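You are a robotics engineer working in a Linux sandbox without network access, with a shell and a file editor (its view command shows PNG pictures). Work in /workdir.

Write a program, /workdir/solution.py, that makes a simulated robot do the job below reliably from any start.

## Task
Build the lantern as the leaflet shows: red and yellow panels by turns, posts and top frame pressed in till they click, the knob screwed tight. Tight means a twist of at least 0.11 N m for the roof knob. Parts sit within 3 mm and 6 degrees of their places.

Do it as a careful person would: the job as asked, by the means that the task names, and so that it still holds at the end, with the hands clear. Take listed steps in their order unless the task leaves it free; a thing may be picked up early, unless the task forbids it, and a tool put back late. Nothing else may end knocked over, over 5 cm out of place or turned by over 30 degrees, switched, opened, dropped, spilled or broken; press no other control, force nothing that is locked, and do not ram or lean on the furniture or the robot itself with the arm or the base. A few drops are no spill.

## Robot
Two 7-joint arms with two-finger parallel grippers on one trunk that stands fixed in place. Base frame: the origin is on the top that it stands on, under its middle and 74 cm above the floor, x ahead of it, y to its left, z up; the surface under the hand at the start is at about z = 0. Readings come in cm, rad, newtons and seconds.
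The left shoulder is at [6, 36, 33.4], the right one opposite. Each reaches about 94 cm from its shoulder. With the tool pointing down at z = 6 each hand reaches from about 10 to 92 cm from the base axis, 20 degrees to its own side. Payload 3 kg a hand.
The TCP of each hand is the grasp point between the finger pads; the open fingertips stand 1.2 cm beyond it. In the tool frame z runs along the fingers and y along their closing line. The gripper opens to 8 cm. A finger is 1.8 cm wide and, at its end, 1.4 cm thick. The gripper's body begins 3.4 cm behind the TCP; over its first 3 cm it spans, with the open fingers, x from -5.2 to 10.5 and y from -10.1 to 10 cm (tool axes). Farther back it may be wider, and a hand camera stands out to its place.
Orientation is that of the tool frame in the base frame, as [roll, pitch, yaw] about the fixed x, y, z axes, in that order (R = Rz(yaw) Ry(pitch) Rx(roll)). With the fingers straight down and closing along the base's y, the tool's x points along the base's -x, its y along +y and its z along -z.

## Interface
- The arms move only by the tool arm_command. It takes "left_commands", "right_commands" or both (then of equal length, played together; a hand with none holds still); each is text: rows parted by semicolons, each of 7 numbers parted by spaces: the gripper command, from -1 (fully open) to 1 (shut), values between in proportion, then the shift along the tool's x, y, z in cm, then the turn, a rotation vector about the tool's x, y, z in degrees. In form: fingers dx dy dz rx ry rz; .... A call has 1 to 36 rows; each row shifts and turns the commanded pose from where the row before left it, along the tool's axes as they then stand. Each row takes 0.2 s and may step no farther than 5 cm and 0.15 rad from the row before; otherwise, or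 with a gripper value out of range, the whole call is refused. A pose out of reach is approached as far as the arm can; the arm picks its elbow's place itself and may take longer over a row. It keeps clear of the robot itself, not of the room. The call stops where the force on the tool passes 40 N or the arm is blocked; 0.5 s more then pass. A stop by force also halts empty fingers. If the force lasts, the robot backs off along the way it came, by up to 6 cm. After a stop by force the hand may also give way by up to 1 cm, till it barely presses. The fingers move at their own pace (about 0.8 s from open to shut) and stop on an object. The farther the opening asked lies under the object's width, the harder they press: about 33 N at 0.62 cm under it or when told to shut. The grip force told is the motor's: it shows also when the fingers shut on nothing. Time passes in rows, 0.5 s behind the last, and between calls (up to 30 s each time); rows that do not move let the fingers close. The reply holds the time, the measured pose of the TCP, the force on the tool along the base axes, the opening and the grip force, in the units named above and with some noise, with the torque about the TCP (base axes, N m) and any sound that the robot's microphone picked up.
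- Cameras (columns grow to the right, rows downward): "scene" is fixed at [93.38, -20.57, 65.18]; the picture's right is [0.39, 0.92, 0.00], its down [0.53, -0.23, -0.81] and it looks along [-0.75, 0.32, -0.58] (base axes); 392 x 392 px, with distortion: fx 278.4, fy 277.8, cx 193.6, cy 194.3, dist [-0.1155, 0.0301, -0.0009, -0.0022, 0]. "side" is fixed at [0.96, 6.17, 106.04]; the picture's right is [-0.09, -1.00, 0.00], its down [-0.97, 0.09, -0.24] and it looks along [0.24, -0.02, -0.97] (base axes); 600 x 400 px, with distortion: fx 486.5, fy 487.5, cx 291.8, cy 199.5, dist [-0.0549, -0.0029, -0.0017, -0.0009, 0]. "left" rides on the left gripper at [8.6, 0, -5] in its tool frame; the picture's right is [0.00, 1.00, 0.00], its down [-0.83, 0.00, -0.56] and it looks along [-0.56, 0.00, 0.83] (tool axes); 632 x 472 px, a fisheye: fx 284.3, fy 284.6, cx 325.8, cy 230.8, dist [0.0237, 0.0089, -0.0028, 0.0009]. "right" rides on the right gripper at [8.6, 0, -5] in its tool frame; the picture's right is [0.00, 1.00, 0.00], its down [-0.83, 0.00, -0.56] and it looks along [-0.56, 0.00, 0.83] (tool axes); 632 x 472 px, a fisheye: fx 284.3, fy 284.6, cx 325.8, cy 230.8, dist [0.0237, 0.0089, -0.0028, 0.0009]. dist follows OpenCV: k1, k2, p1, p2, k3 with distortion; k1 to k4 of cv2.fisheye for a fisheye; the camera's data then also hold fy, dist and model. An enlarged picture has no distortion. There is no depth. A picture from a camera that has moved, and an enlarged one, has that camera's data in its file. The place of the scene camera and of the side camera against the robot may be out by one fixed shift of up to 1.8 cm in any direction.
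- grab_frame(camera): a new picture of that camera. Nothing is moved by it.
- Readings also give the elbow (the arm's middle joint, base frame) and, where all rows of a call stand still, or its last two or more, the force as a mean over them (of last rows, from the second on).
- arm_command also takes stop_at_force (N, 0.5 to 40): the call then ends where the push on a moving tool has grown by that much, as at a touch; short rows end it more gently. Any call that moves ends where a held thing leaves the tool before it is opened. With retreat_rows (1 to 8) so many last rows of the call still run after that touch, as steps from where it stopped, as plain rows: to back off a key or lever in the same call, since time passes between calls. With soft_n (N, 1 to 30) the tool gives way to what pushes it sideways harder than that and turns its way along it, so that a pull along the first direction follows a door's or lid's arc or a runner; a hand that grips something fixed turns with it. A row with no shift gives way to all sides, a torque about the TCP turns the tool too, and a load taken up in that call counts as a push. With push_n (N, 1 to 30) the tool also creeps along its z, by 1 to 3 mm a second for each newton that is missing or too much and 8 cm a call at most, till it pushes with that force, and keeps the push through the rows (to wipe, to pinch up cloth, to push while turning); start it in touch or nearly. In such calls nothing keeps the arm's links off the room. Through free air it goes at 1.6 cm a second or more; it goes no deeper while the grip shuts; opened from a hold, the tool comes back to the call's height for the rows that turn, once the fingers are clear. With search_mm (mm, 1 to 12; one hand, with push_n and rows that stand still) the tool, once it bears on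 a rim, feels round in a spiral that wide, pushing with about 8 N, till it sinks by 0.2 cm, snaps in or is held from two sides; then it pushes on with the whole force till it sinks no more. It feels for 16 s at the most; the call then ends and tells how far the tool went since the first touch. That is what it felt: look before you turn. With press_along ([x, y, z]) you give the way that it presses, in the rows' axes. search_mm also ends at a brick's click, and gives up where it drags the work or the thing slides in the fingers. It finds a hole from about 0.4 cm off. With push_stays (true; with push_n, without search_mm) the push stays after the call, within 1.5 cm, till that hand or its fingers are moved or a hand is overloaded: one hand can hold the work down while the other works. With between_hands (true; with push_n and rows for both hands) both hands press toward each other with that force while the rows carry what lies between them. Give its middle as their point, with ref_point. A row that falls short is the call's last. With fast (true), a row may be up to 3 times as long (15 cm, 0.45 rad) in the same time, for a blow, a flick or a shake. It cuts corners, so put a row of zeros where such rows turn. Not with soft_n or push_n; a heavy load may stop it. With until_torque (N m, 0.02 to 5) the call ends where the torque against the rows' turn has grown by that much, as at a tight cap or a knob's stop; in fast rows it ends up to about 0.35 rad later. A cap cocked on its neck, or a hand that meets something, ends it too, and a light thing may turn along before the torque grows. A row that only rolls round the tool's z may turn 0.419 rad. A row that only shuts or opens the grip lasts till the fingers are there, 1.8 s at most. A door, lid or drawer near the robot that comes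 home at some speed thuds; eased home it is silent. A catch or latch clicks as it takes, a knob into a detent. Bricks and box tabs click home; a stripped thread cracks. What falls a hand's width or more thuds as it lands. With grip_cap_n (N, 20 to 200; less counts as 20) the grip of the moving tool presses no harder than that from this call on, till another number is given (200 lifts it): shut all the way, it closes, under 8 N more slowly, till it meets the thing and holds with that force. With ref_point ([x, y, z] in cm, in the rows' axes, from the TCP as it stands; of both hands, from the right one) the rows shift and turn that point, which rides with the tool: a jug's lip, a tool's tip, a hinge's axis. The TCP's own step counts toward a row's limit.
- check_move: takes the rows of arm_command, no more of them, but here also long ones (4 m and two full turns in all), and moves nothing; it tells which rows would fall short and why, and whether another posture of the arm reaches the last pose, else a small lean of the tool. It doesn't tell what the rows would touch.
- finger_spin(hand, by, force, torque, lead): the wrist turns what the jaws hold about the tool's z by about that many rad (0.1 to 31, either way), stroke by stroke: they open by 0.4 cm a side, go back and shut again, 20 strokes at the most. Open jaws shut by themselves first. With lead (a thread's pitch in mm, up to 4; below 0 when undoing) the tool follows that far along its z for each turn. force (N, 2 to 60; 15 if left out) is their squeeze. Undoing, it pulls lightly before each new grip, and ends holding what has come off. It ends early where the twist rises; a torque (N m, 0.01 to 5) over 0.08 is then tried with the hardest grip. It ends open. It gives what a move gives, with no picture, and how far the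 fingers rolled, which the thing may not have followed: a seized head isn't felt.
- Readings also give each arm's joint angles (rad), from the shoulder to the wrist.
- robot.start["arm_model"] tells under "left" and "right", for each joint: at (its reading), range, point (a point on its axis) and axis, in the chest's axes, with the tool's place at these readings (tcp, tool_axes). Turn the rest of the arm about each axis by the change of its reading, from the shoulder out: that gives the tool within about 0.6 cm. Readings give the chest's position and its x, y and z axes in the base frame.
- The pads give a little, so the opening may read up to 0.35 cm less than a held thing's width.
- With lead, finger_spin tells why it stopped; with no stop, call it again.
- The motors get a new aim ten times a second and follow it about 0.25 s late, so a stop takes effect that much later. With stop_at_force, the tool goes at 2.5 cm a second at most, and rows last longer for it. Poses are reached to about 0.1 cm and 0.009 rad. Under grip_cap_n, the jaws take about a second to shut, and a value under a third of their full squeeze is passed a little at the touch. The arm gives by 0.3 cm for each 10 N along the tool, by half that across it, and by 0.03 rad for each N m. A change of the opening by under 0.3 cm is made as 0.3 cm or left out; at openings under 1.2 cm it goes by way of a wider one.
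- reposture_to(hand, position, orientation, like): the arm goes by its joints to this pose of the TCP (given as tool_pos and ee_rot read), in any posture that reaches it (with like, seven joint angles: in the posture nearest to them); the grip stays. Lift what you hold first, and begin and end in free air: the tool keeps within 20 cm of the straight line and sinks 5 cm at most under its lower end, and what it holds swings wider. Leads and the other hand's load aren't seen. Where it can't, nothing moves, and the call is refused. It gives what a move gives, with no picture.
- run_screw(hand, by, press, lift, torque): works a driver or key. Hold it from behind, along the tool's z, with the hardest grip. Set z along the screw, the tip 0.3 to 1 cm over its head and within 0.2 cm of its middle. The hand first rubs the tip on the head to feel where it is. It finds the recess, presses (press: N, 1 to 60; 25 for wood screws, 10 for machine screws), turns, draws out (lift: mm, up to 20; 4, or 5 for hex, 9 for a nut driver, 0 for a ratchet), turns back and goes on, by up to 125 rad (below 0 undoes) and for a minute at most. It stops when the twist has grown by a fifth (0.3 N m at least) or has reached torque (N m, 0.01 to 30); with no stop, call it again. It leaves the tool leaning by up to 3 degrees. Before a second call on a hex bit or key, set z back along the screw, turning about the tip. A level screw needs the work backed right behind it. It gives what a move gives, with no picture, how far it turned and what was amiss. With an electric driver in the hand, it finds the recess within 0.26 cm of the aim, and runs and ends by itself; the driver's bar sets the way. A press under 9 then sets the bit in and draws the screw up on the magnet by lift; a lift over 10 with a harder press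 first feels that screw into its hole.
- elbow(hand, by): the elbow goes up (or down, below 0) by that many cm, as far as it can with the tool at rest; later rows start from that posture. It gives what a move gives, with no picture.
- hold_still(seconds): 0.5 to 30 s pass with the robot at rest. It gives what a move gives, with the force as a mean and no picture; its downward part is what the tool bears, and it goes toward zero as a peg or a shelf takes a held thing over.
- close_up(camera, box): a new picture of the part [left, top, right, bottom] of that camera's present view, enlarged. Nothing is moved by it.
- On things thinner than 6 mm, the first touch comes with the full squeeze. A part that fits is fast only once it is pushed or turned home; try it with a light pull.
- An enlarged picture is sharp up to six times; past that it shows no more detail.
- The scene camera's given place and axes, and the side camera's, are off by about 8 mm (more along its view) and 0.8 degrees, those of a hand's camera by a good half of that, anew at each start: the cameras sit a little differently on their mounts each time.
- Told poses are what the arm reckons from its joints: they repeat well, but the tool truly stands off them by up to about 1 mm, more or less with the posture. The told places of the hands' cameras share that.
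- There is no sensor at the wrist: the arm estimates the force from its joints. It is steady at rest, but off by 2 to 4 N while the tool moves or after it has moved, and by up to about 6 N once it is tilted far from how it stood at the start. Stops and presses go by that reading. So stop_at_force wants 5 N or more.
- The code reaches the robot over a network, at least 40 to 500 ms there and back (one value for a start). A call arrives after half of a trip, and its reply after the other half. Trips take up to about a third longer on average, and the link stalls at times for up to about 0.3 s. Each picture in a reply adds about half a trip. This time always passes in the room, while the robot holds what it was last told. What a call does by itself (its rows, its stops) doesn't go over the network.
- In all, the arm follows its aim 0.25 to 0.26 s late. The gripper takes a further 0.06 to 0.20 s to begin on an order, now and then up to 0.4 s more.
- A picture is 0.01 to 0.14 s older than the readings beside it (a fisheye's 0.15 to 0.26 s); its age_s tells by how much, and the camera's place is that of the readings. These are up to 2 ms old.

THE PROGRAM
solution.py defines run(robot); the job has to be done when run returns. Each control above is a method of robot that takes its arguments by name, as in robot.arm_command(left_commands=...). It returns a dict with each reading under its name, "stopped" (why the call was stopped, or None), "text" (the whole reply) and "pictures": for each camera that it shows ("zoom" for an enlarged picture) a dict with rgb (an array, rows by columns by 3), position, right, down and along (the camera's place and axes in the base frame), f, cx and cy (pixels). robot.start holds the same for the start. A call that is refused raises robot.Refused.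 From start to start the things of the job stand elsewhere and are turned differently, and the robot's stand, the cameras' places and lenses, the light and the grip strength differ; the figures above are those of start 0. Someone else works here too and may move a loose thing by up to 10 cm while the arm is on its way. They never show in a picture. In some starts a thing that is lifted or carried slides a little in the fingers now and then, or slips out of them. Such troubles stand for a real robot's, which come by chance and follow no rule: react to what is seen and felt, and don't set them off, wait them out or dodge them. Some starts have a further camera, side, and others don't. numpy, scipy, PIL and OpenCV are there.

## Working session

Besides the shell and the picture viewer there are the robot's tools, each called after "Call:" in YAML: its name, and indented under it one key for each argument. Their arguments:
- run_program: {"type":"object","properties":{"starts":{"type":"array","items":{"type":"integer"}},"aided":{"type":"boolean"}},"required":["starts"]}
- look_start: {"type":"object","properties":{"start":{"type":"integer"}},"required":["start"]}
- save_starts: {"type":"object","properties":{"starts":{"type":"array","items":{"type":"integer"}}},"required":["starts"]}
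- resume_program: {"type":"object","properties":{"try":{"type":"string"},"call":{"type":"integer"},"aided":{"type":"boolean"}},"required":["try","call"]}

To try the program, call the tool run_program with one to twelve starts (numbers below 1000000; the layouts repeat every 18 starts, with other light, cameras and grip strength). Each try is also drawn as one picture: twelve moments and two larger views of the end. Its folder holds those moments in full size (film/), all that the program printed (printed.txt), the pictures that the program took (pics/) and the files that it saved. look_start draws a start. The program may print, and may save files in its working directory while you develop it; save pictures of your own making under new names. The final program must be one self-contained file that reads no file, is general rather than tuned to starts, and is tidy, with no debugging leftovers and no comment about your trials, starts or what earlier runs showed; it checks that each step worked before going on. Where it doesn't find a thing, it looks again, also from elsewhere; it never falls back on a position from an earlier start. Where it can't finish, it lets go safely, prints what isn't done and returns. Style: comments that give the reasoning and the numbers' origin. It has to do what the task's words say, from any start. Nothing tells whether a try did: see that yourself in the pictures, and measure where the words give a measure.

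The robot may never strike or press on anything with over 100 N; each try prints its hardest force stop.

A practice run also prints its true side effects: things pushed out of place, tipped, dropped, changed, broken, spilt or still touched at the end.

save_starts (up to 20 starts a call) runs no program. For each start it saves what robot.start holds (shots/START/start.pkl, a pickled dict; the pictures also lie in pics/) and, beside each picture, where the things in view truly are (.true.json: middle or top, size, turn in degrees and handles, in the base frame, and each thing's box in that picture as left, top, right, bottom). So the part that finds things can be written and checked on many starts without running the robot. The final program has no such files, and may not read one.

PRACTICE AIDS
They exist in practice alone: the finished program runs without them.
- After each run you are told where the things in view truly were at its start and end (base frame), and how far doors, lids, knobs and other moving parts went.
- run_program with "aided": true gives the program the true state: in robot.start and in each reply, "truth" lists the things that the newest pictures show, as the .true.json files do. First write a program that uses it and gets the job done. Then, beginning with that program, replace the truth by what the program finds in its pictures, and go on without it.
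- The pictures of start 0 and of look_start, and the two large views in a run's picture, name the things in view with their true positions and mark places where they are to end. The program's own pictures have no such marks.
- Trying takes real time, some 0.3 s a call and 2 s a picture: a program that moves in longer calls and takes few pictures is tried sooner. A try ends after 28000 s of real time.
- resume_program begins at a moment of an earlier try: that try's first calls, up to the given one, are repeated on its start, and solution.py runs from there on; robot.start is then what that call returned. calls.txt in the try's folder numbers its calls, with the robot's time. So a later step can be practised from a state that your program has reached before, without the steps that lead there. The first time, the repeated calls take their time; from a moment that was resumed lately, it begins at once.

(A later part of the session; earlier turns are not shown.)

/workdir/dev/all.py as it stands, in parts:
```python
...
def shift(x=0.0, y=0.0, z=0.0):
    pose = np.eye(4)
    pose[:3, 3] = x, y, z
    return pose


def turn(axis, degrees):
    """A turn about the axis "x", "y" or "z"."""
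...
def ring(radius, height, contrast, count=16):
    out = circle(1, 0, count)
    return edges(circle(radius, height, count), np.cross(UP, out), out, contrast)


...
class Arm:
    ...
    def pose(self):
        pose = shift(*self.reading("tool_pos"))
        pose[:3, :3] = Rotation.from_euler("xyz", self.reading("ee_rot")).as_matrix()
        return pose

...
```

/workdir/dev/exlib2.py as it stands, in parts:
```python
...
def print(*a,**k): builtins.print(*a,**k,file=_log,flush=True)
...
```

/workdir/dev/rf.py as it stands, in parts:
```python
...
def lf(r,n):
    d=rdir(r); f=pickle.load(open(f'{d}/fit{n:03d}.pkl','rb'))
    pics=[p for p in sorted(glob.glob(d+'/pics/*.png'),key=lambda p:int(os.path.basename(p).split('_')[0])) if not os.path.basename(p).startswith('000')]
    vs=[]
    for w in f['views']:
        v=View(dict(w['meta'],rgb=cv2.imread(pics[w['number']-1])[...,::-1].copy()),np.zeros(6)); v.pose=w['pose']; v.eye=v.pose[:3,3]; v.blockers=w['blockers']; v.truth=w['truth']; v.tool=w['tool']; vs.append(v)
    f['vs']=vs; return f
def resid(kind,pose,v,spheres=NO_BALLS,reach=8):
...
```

View /workdir/view/a.png

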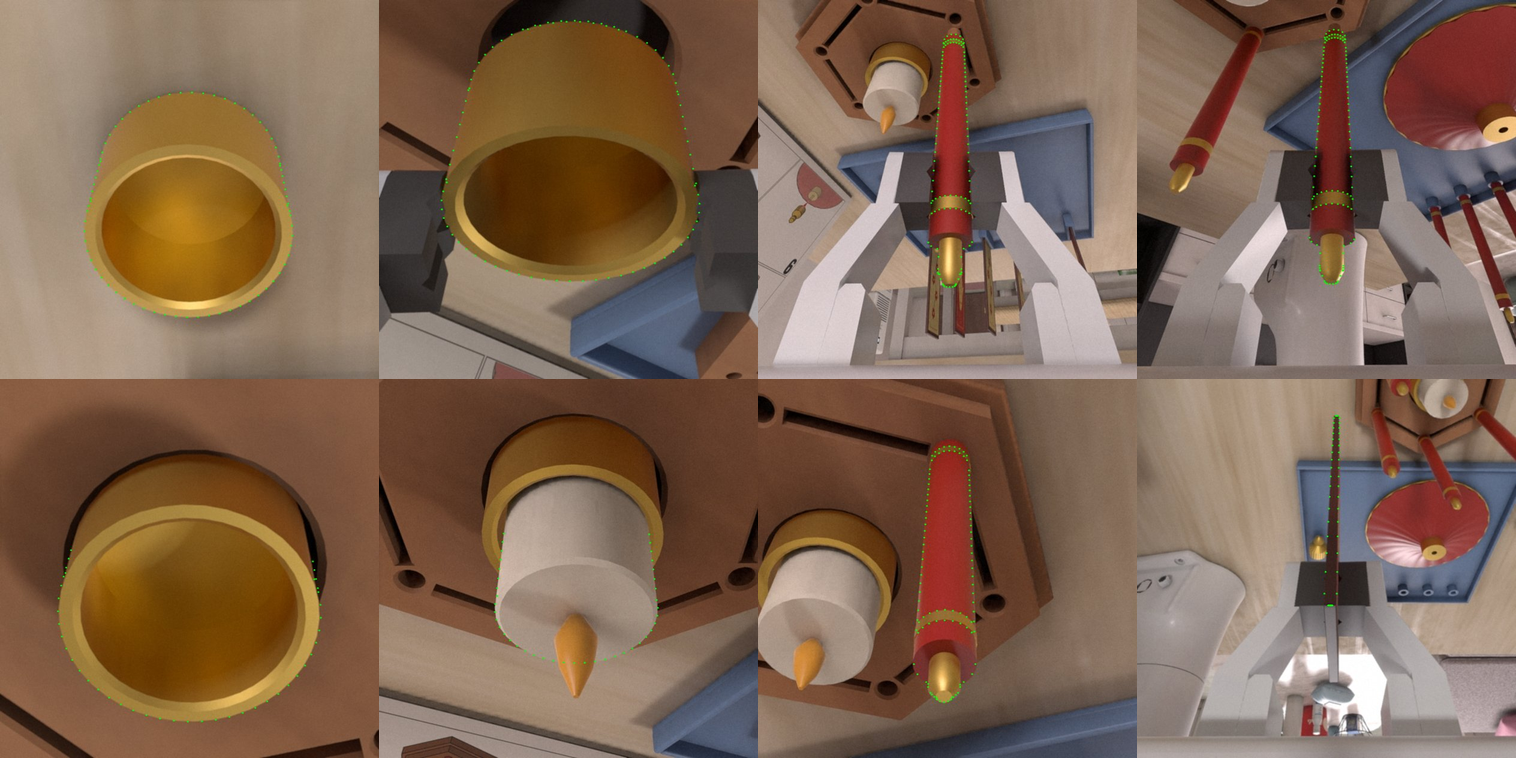

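```bash
cd /workdir; ls runs/015_start16 | head; for r in 015 016 017; do echo == $r; cat runs/${r}_*/printed.txt | cut -c1-420 | head -24; done
```

```text
calls.txt
film
film.png
log.txt
pics
printed.txt
s0.pkl
s0.png
s1.pkl
s1.png
== 015
== 016
== 017
```

```bash
cd /workdir; cat > /tmp/t.py <<'E'
exec(open('/workdir/dev/rf.py').read())
class H2(Holder):
    def __init__(s,r,z): s.r,s.z=r,z
    def outline(s,eye): return ring(s.r,s.z,OFF_DARK,36)
for n in (9,10,11,12,15):
    f=lf(23,n); pose=f['pose']
    if pose[2,2]<0: pose=pose@shift(0,0,2.8)@turn('y',180)
    for v in f['vs']:
        for r,z in ((1.85,2.65),(1.9,2.7)):
            P,e,s,*_=resid(H2(r,z),pose,v); ok=s>EDGE_MIN
            print(n,r,z,ok.mean().round(2),np.percentile(e[ok],[10,50,90]).round(2),np.median(s).round(2))
E
python3 /tmp/t.py
```

```text
9 1.85 2.65 0.72 [0.01 0.02 0.05] 0.26
9 1.9 2.7 1.0 [-0.06 -0.02  0.12] 0.29
9 1.85 2.65 0.89 [0.02 0.03 0.12] 0.27
9 1.9 2.7 1.0 [-0.05 -0.02  0.12] 0.3
10 1.85 2.65 0.97 [0.05 0.05 0.13] 0.28
10 1.9 2.7 0.97 [-0.02 -0.01  0.1 ] 0.29
10 1.85 2.65 0.97 [0.02 0.08 0.12] 0.31
10 1.9 2.7 0.97 [-0.05  0.02  0.08] 0.31
11 1.85 2.65 1.0 [0.04 0.04 0.05] 0.39
11 1.9 2.7 1.0 [-0.03 -0.01  0.01] 0.39
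12 1.85 2.65 0.94 [0.04 0.05 0.06] 0.44
12 1.9 2.7 0.94 [-0.04 -0.02  0.05] 0.44
15 1.85 2.65 1.0 [0.02 0.04 0.06] 0.37
15 1.9 2.7 1.0 [-0.03 -0.02  0.04] 0.37
```

```bash
cd /workdir; for r in 015 016 017; do echo == $r; cat runs/${r}_*/log.txt | cut -c1-520 | head -22; done
```

```text
== 015
   [40.08, -24.04, 12.05] [-3.14, 0.0, -1.571] F [2.1, 0.0, -1.4] w 4.46 0.0 None 366.8 []
go right [39.57, -23.64, 5.0]   [39.53, -23.55, 4.97] [-3.14, -0.002, -1.572] F [1.2, 0.5, -0.6] w 4.46 0.0 None 367.9 []
go right [39.57, -23.64, 2.15]   [39.58, -23.59, 2.14] [-3.14, 0.0, -1.571] F [1.8, 0.8, 0.3] w 4.46 0.1 None 369.7 []
   [39.56, -23.59, 2.13] [-3.142, 0.0, -1.571] F [1.8, 0.9, 0.5] w 2.54 31.1 None 370.7 []
go right [39.57, -23.64, 24.0]   [39.57, -23.72, 10.16] [-3.141, 0.004, -1.571] F [1.3, 1.8, -2.1] w 0.0 23.7 stopped in row 2 (right hand): the held thing left the tool; the commanded pose is now the measured one 371.8 ['stopped in row 2 (right hand): the held thing left the tool; the commanded pose is now the measured one']
   resync
go right [38.83, 0.02, 24.0]   [38.78, 0.03, 24.07] [-3.141, 0.002, -1.571] F [2.0, 0.8, -3.0] w 0.0 24.3 None 373.8 []
go right [38.83, 0.02, 21.2]   [38.72, 0.02, 21.19] [3.142, -0.002, -1.571] F [0.9, 1.0, -1.1] w 0.0 24.2 None 374.6 []
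   rest [38.76, 0.01, 21.21] [0.9, 0.9, -1.3] [-0.15, 0.09, -0.08] 0.0 []
go left [38.83, 12.76, 26.34]   [38.79, 12.74, 26.31] [-3.136, 0.958, 1.572] F [-0.5, 1.8, -2.1] w 8.0 0.1 None 377.1 []
go right [38.83, 0.02, 19.0]   [38.89, -0.01, 20.49] [3.14, 0.0, -1.571] F [1.6, 1.1, -0.8] w 0.0 24.2 stopped in row 1 (right hand): the force on the tool changed by as much as was asked; the commanded pose now lies on the row's line, as far along as the tool got 380.1 ["stopped in row 1 (right hand): the force on the tool changed by as much as was asked; the commanded pose now lies on the row's line, as far along as the tool got"]
   resync
   rest [38.88, 0.0, 20.49] [1.5, 1.1, -0.9] [-0.19, 0.16, -0.1] 0.0 []
spin [38.88, 0.0, 20.49] [3.142, 0.0, -1.571] [1.3, 0.9, -0.9] [-0.19, 0.15, -0.09] 0.0 the jaws are shut, and hold nothing 384.8 ['fingers rolled: 0.0', 'strokes: 0', 'stopped: the jaws are shut, and hold nothing'] ['stopped', 'text', 'clock', 'chest position', 'chest axes', 'fingers rolled', 'strokes', 'truth', 'pictures']
spin [38.88, 0.0, 20.49] [3.142, 0.0, -1.571] [1.3, 1.2, -0.9] [-0.19, 0.15, -0.11] 0.0 the jaws are shut, and hold nothing 388.6 ['fingers rolled: 0.0', 'strokes: 0', 'stopped: the jaws are shut, and hold nothing'] ['stopped', 'text', 'clock', 'chest position', 'chest axes', 'fingers rolled', 'strokes', 'truth', 'pictures']
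spin [38.88, 0.0, 20.49] [3.142, 0.0, -1.571] [1.0, 0.8, -0.8] [-0.2, 0.15, -0.1] 0.0 the jaws are shut, and hold nothing 392.2 ['fingers rolled: 0.0', 'strokes: 0', 'stopped: the jaws are shut, and hold nothing'] ['stopped', 'text', 'clock', 'chest position', 'chest axes', 'fingers rolled', 'strokes', 'truth', 'pictures']
spin [38.88, 0.0, 20.49] [3.142, 0.0, -1.571] [1.4, 1.2, -1.1] [-0.2, 0.15, -0.11] 0.0 the jaws are shut, and hold nothing 395.9 ['fingers rolled: 0.0', 'strokes: 0', 'stopped: the jaws are shut, and hold nothing'] ['stopped', 'text', 'clock', 'chest position', 'chest axes', 'fingers rolled', 'strokes', 'truth', 'pictures']
== 016
   [40.08, -24.04, 12.05] [-3.14, 0.0, -1.571] F [2.1, -0.1, -1.4] w 4.46 0.0 None 366.8 []
go right [39.57, -23.64, 5.0]   [39.55, -23.56, 5.05] [-3.14, -0.002, -1.572] F [1.1, 0.4, -0.6] w 4.46 0.0 None 367.9 []
go right [39.57, -23.64, 2.0]   [39.5, -23.6, 2.02] [-3.142, 0.0, -1.571] F [1.7, 0.7, 0.2] w 4.46 0.1 None 369.7 []
   [39.51, -23.61, 2.03] [-3.14, 0.0, -1.571] F [1.3, 0.7, 0.5] w 2.54 31.1 None 370.9 []
go right [39.57, -23.64, 3.0]   [39.52, -23.62, 2.95] [-3.142, 0.0, -1.572] F [1.1, 0.9, -1.1] w 2.54 31.4 None 372.4 []
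go right [39.57, -23.64, 5.0]   [39.56, -23.59, 5.02] [-3.142, 0.0, -1.572] F [1.9, 1.3, -3.2] w 2.54 31.2 None 373.9 []
go right [39.57, -23.64, 8.0]   [39.52, -23.59, 8.02] [-3.14, 0.0, -1.572] F [1.5, 0.6, -2.7] w 2.54 30.8 None 375.6 []
go right [39.57, -23.64, 12.0]   [39.54, -23.64, 11.99] [-3.142, 0.0, -1.571] F [1.4, 1.1, -2.7] w 2.54 31.2 None 377.3 []
go right [39.57, -23.64, 24.0]   [39.54, -23.58, 24.04] [-3.142, 0.0, -1.571] F [1.6, 0.7, -2.4] w 2.54 31.1 None 380.1 []
go right [38.83, 0.02, 24.0]   [38.79, 0.01, 24.06] [-3.14, 0.0, -1.571] F [1.5, -0.3, -0.6] w 2.54 31.1 None 382.5 []
go right [38.83, 0.02, 21.2]   [38.74, 0.05, 21.23] [-3.14, 0.0, -1.572] F [0.2, -0.6, -1.4] w 2.54 31.2 None 383.3 []
   rest [38.75, 0.04, 21.24] [0.2, -0.5, -1.6] [-0.01, -0.03, -0.07] 2.54 []
go left [38.83, 12.76, 26.34]   [38.74, 12.77, 26.29] [-3.141, 0.958, 1.567] F [-0.5, 1.6, -1.8] w 8.0 0.0 None 385.8 []
go right [38.83, 0.02, 19.0]   [38.86, 0.06, 20.26] [-3.14, 0.0, -1.571] F [0.9, 0.6, 0.0] w 2.54 31.5 stopped in row 1 (right hand): the force on the tool changed by as much as was asked; the commanded pose now lies on the row's line, as far along as the tool got 388.8 ["stopped in row 1 (right hand): the force on the tool changed by as much as was asked; the commanded pose now lies on the row's line, as far along as the tool got"]
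   resync
   rest [38.84, 0.04, 20.26] [3.9, 2.2, -1.5] [-0.15, 0.02, -0.01] 2.54 []
spin [38.81, -0.04, 20.09] [3.138, -0.007, 2.131] [1.0, 1.1, -1.8] [-0.22, 0.06, -0.16] 4.06 None 432.3 ['fingers rolled: 12.008', 'strokes: 5'] ['stopped', 'text', 'clock', 'chest position', 'chest axes', 'fingers rolled', 'strokes', 'truth', 'pictures']
spin [38.86, -0.04, 19.91] [3.127, 0.005, 2.691] [1.4, 1.5, -2.0] [-0.27, 0.12, -0.07] 4.06 None 482.5 ['fingers rolled: 12.008', 'strokes: 5'] ['stopped', 'text', 'clock', 'chest position', 'chest axes', 'fingers rolled', 'strokes', 'truth', 'pictures']
spin [38.63, -0.03, 19.86] [3.123, 0.007, -3.033] [1.7, 2.2, -2.1] [-0.22, 0.1, -0.05] 4.06 None 534.5 ['fingers rolled: 12.008', 'strokes: 5'] ['stopped', 'text', 'clock', 'chest position', 'chest axes', 'fingers rolled', 'strokes', 'truth', 'pictures']
spin [38.64, 0.04, 19.79] [3.141, 0.021, -1.694] [1.8, 0.4, -1.0] [-0.07, 0.16, -0.08] 4.02 the twist at the wrist rose to the torque asked for 560.0 ['fingers rolled: 1.815', 'strokes: 4', 'stopped: the twist at the wrist rose to the torque asked for'] ['stopped', 'text', 'clock', 'chest position', 'chest axes', 'fingers rolled', 'strokes', 'truth', 'pictures']
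== 017
go right [38.6, 0.0, 19.8]   [38.59, 0.02, 19.8] [3.138, 0.0, -1.569] F [1.9, 0.9, -0.3] w 8.0 0.0 None 562.4 []
   [38.62, 0.02, 19.79] [3.136, 0.001, -1.569] F [4.2, 1.5, -0.4] w 2.5 30.9 None 563.8 []
free [38.62, 0.02, 19.79] -91.4 [1.7, 1.0, -0.7] [-0.25, -0.01, -0.15] 2.5 -90.0 None []
free [38.62, 0.04, 19.79] -92.8 [1.8, 2.3, -0.6] [-0.3, -0.01, -0.04] 2.48 -90.0 None []
free [38.62, 0.04, 19.79] -94.1 [1.6, 0.7, -0.2] [-0.32, -0.02, 0.06] 2.48 -90.0 None []
free [38.62, 0.04, 19.79] -95.7 [1.7, 0.7, 0.4] [-0.31, 0.02, 0.08] 2.48 -90.0 None []
free [38.63, 0.04, 19.79] -97.0 [2.3, 0.9, 0.0] [-0.22, 0.07, 0.09] 2.48 -90.0 None []
free [38.61, 0.03, 19.79] -98.6 [1.2, 1.1, 0.6] [-0.23, 0.11, 0.13] 2.48 -90.0 None []
free [38.61, 0.03, 19.79] -100.0 [1.7, 1.0, 0.6] [-0.19, 0.12, 0.2] 2.48 -90.0 None []
free [38.61, 0.03, 19.79] -101.5 [1.9, 1.2, 0.0] [-0.29, 0.08, 0.17] 2.48 -90.0 None []
push [38.66, 0.16, 19.56] -101.7 [-5.5, -2.6, 19.8] [-0.41, 0.11, 0.13] 2.48 -90.0 None []
push [38.68, 0.18, 19.46] -104.6 [-5.4, -4.7, 23.2] [-0.22, 0.11, 0.21] 2.48 -90.0 None []
push [38.69, 0.18, 19.46] -107.6 [-2.6, -3.4, 18.1] [-0.25, 0.16, 0.2] 2.48 -90.0 None []
push [38.71, 0.19, 19.46] -110.6 [-5.5, -2.7, 21.1] [-0.21, 0.17, 0.19] 2.48 -90.0 None []
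push [38.71, 0.18, 19.46] -113.5 [-0.6, -1.0, 19.1] [-0.22, 0.19, 0.15] 2.48 -90.0 None []
push [38.72, 0.18, 19.46] -116.5 [-0.4, -2.1, 19.8] [-0.3, 0.29, 0.06] 2.48 -90.0 None []
push [38.73, 0.18, 19.46] -119.6 [-1.8, -1.3, 22.1] [-0.31, 0.3, -0.01] 2.48 -90.0 None []
push [38.73, 0.18, 19.45] -122.5 [-1.2, 1.3, 17.7] [-0.31, 0.18, 0.09] 2.48 -90.0 None []
push [38.75, 0.17, 19.44] -125.7 [-2.7, -0.5, 21.4] [-0.3, 0.16, 0.1] 2.48 -90.0 None []
push [38.75, 0.17, 19.44] -128.5 [-1.7, -1.4, 21.5] [-0.31, 0.13, 0.19] 2.48 -90.0 None []
push [38.76, 0.17, 19.44] -131.5 [0.2, -4.0, 21.2] [-0.3, 0.04, 0.22] 2.48 -90.0 None []
push [38.76, 0.17, 19.44] -134.5 [0.9, -1.4, 18.1] [-0.32, 0.14, 0.28] 2.48 -90.0 None []
```

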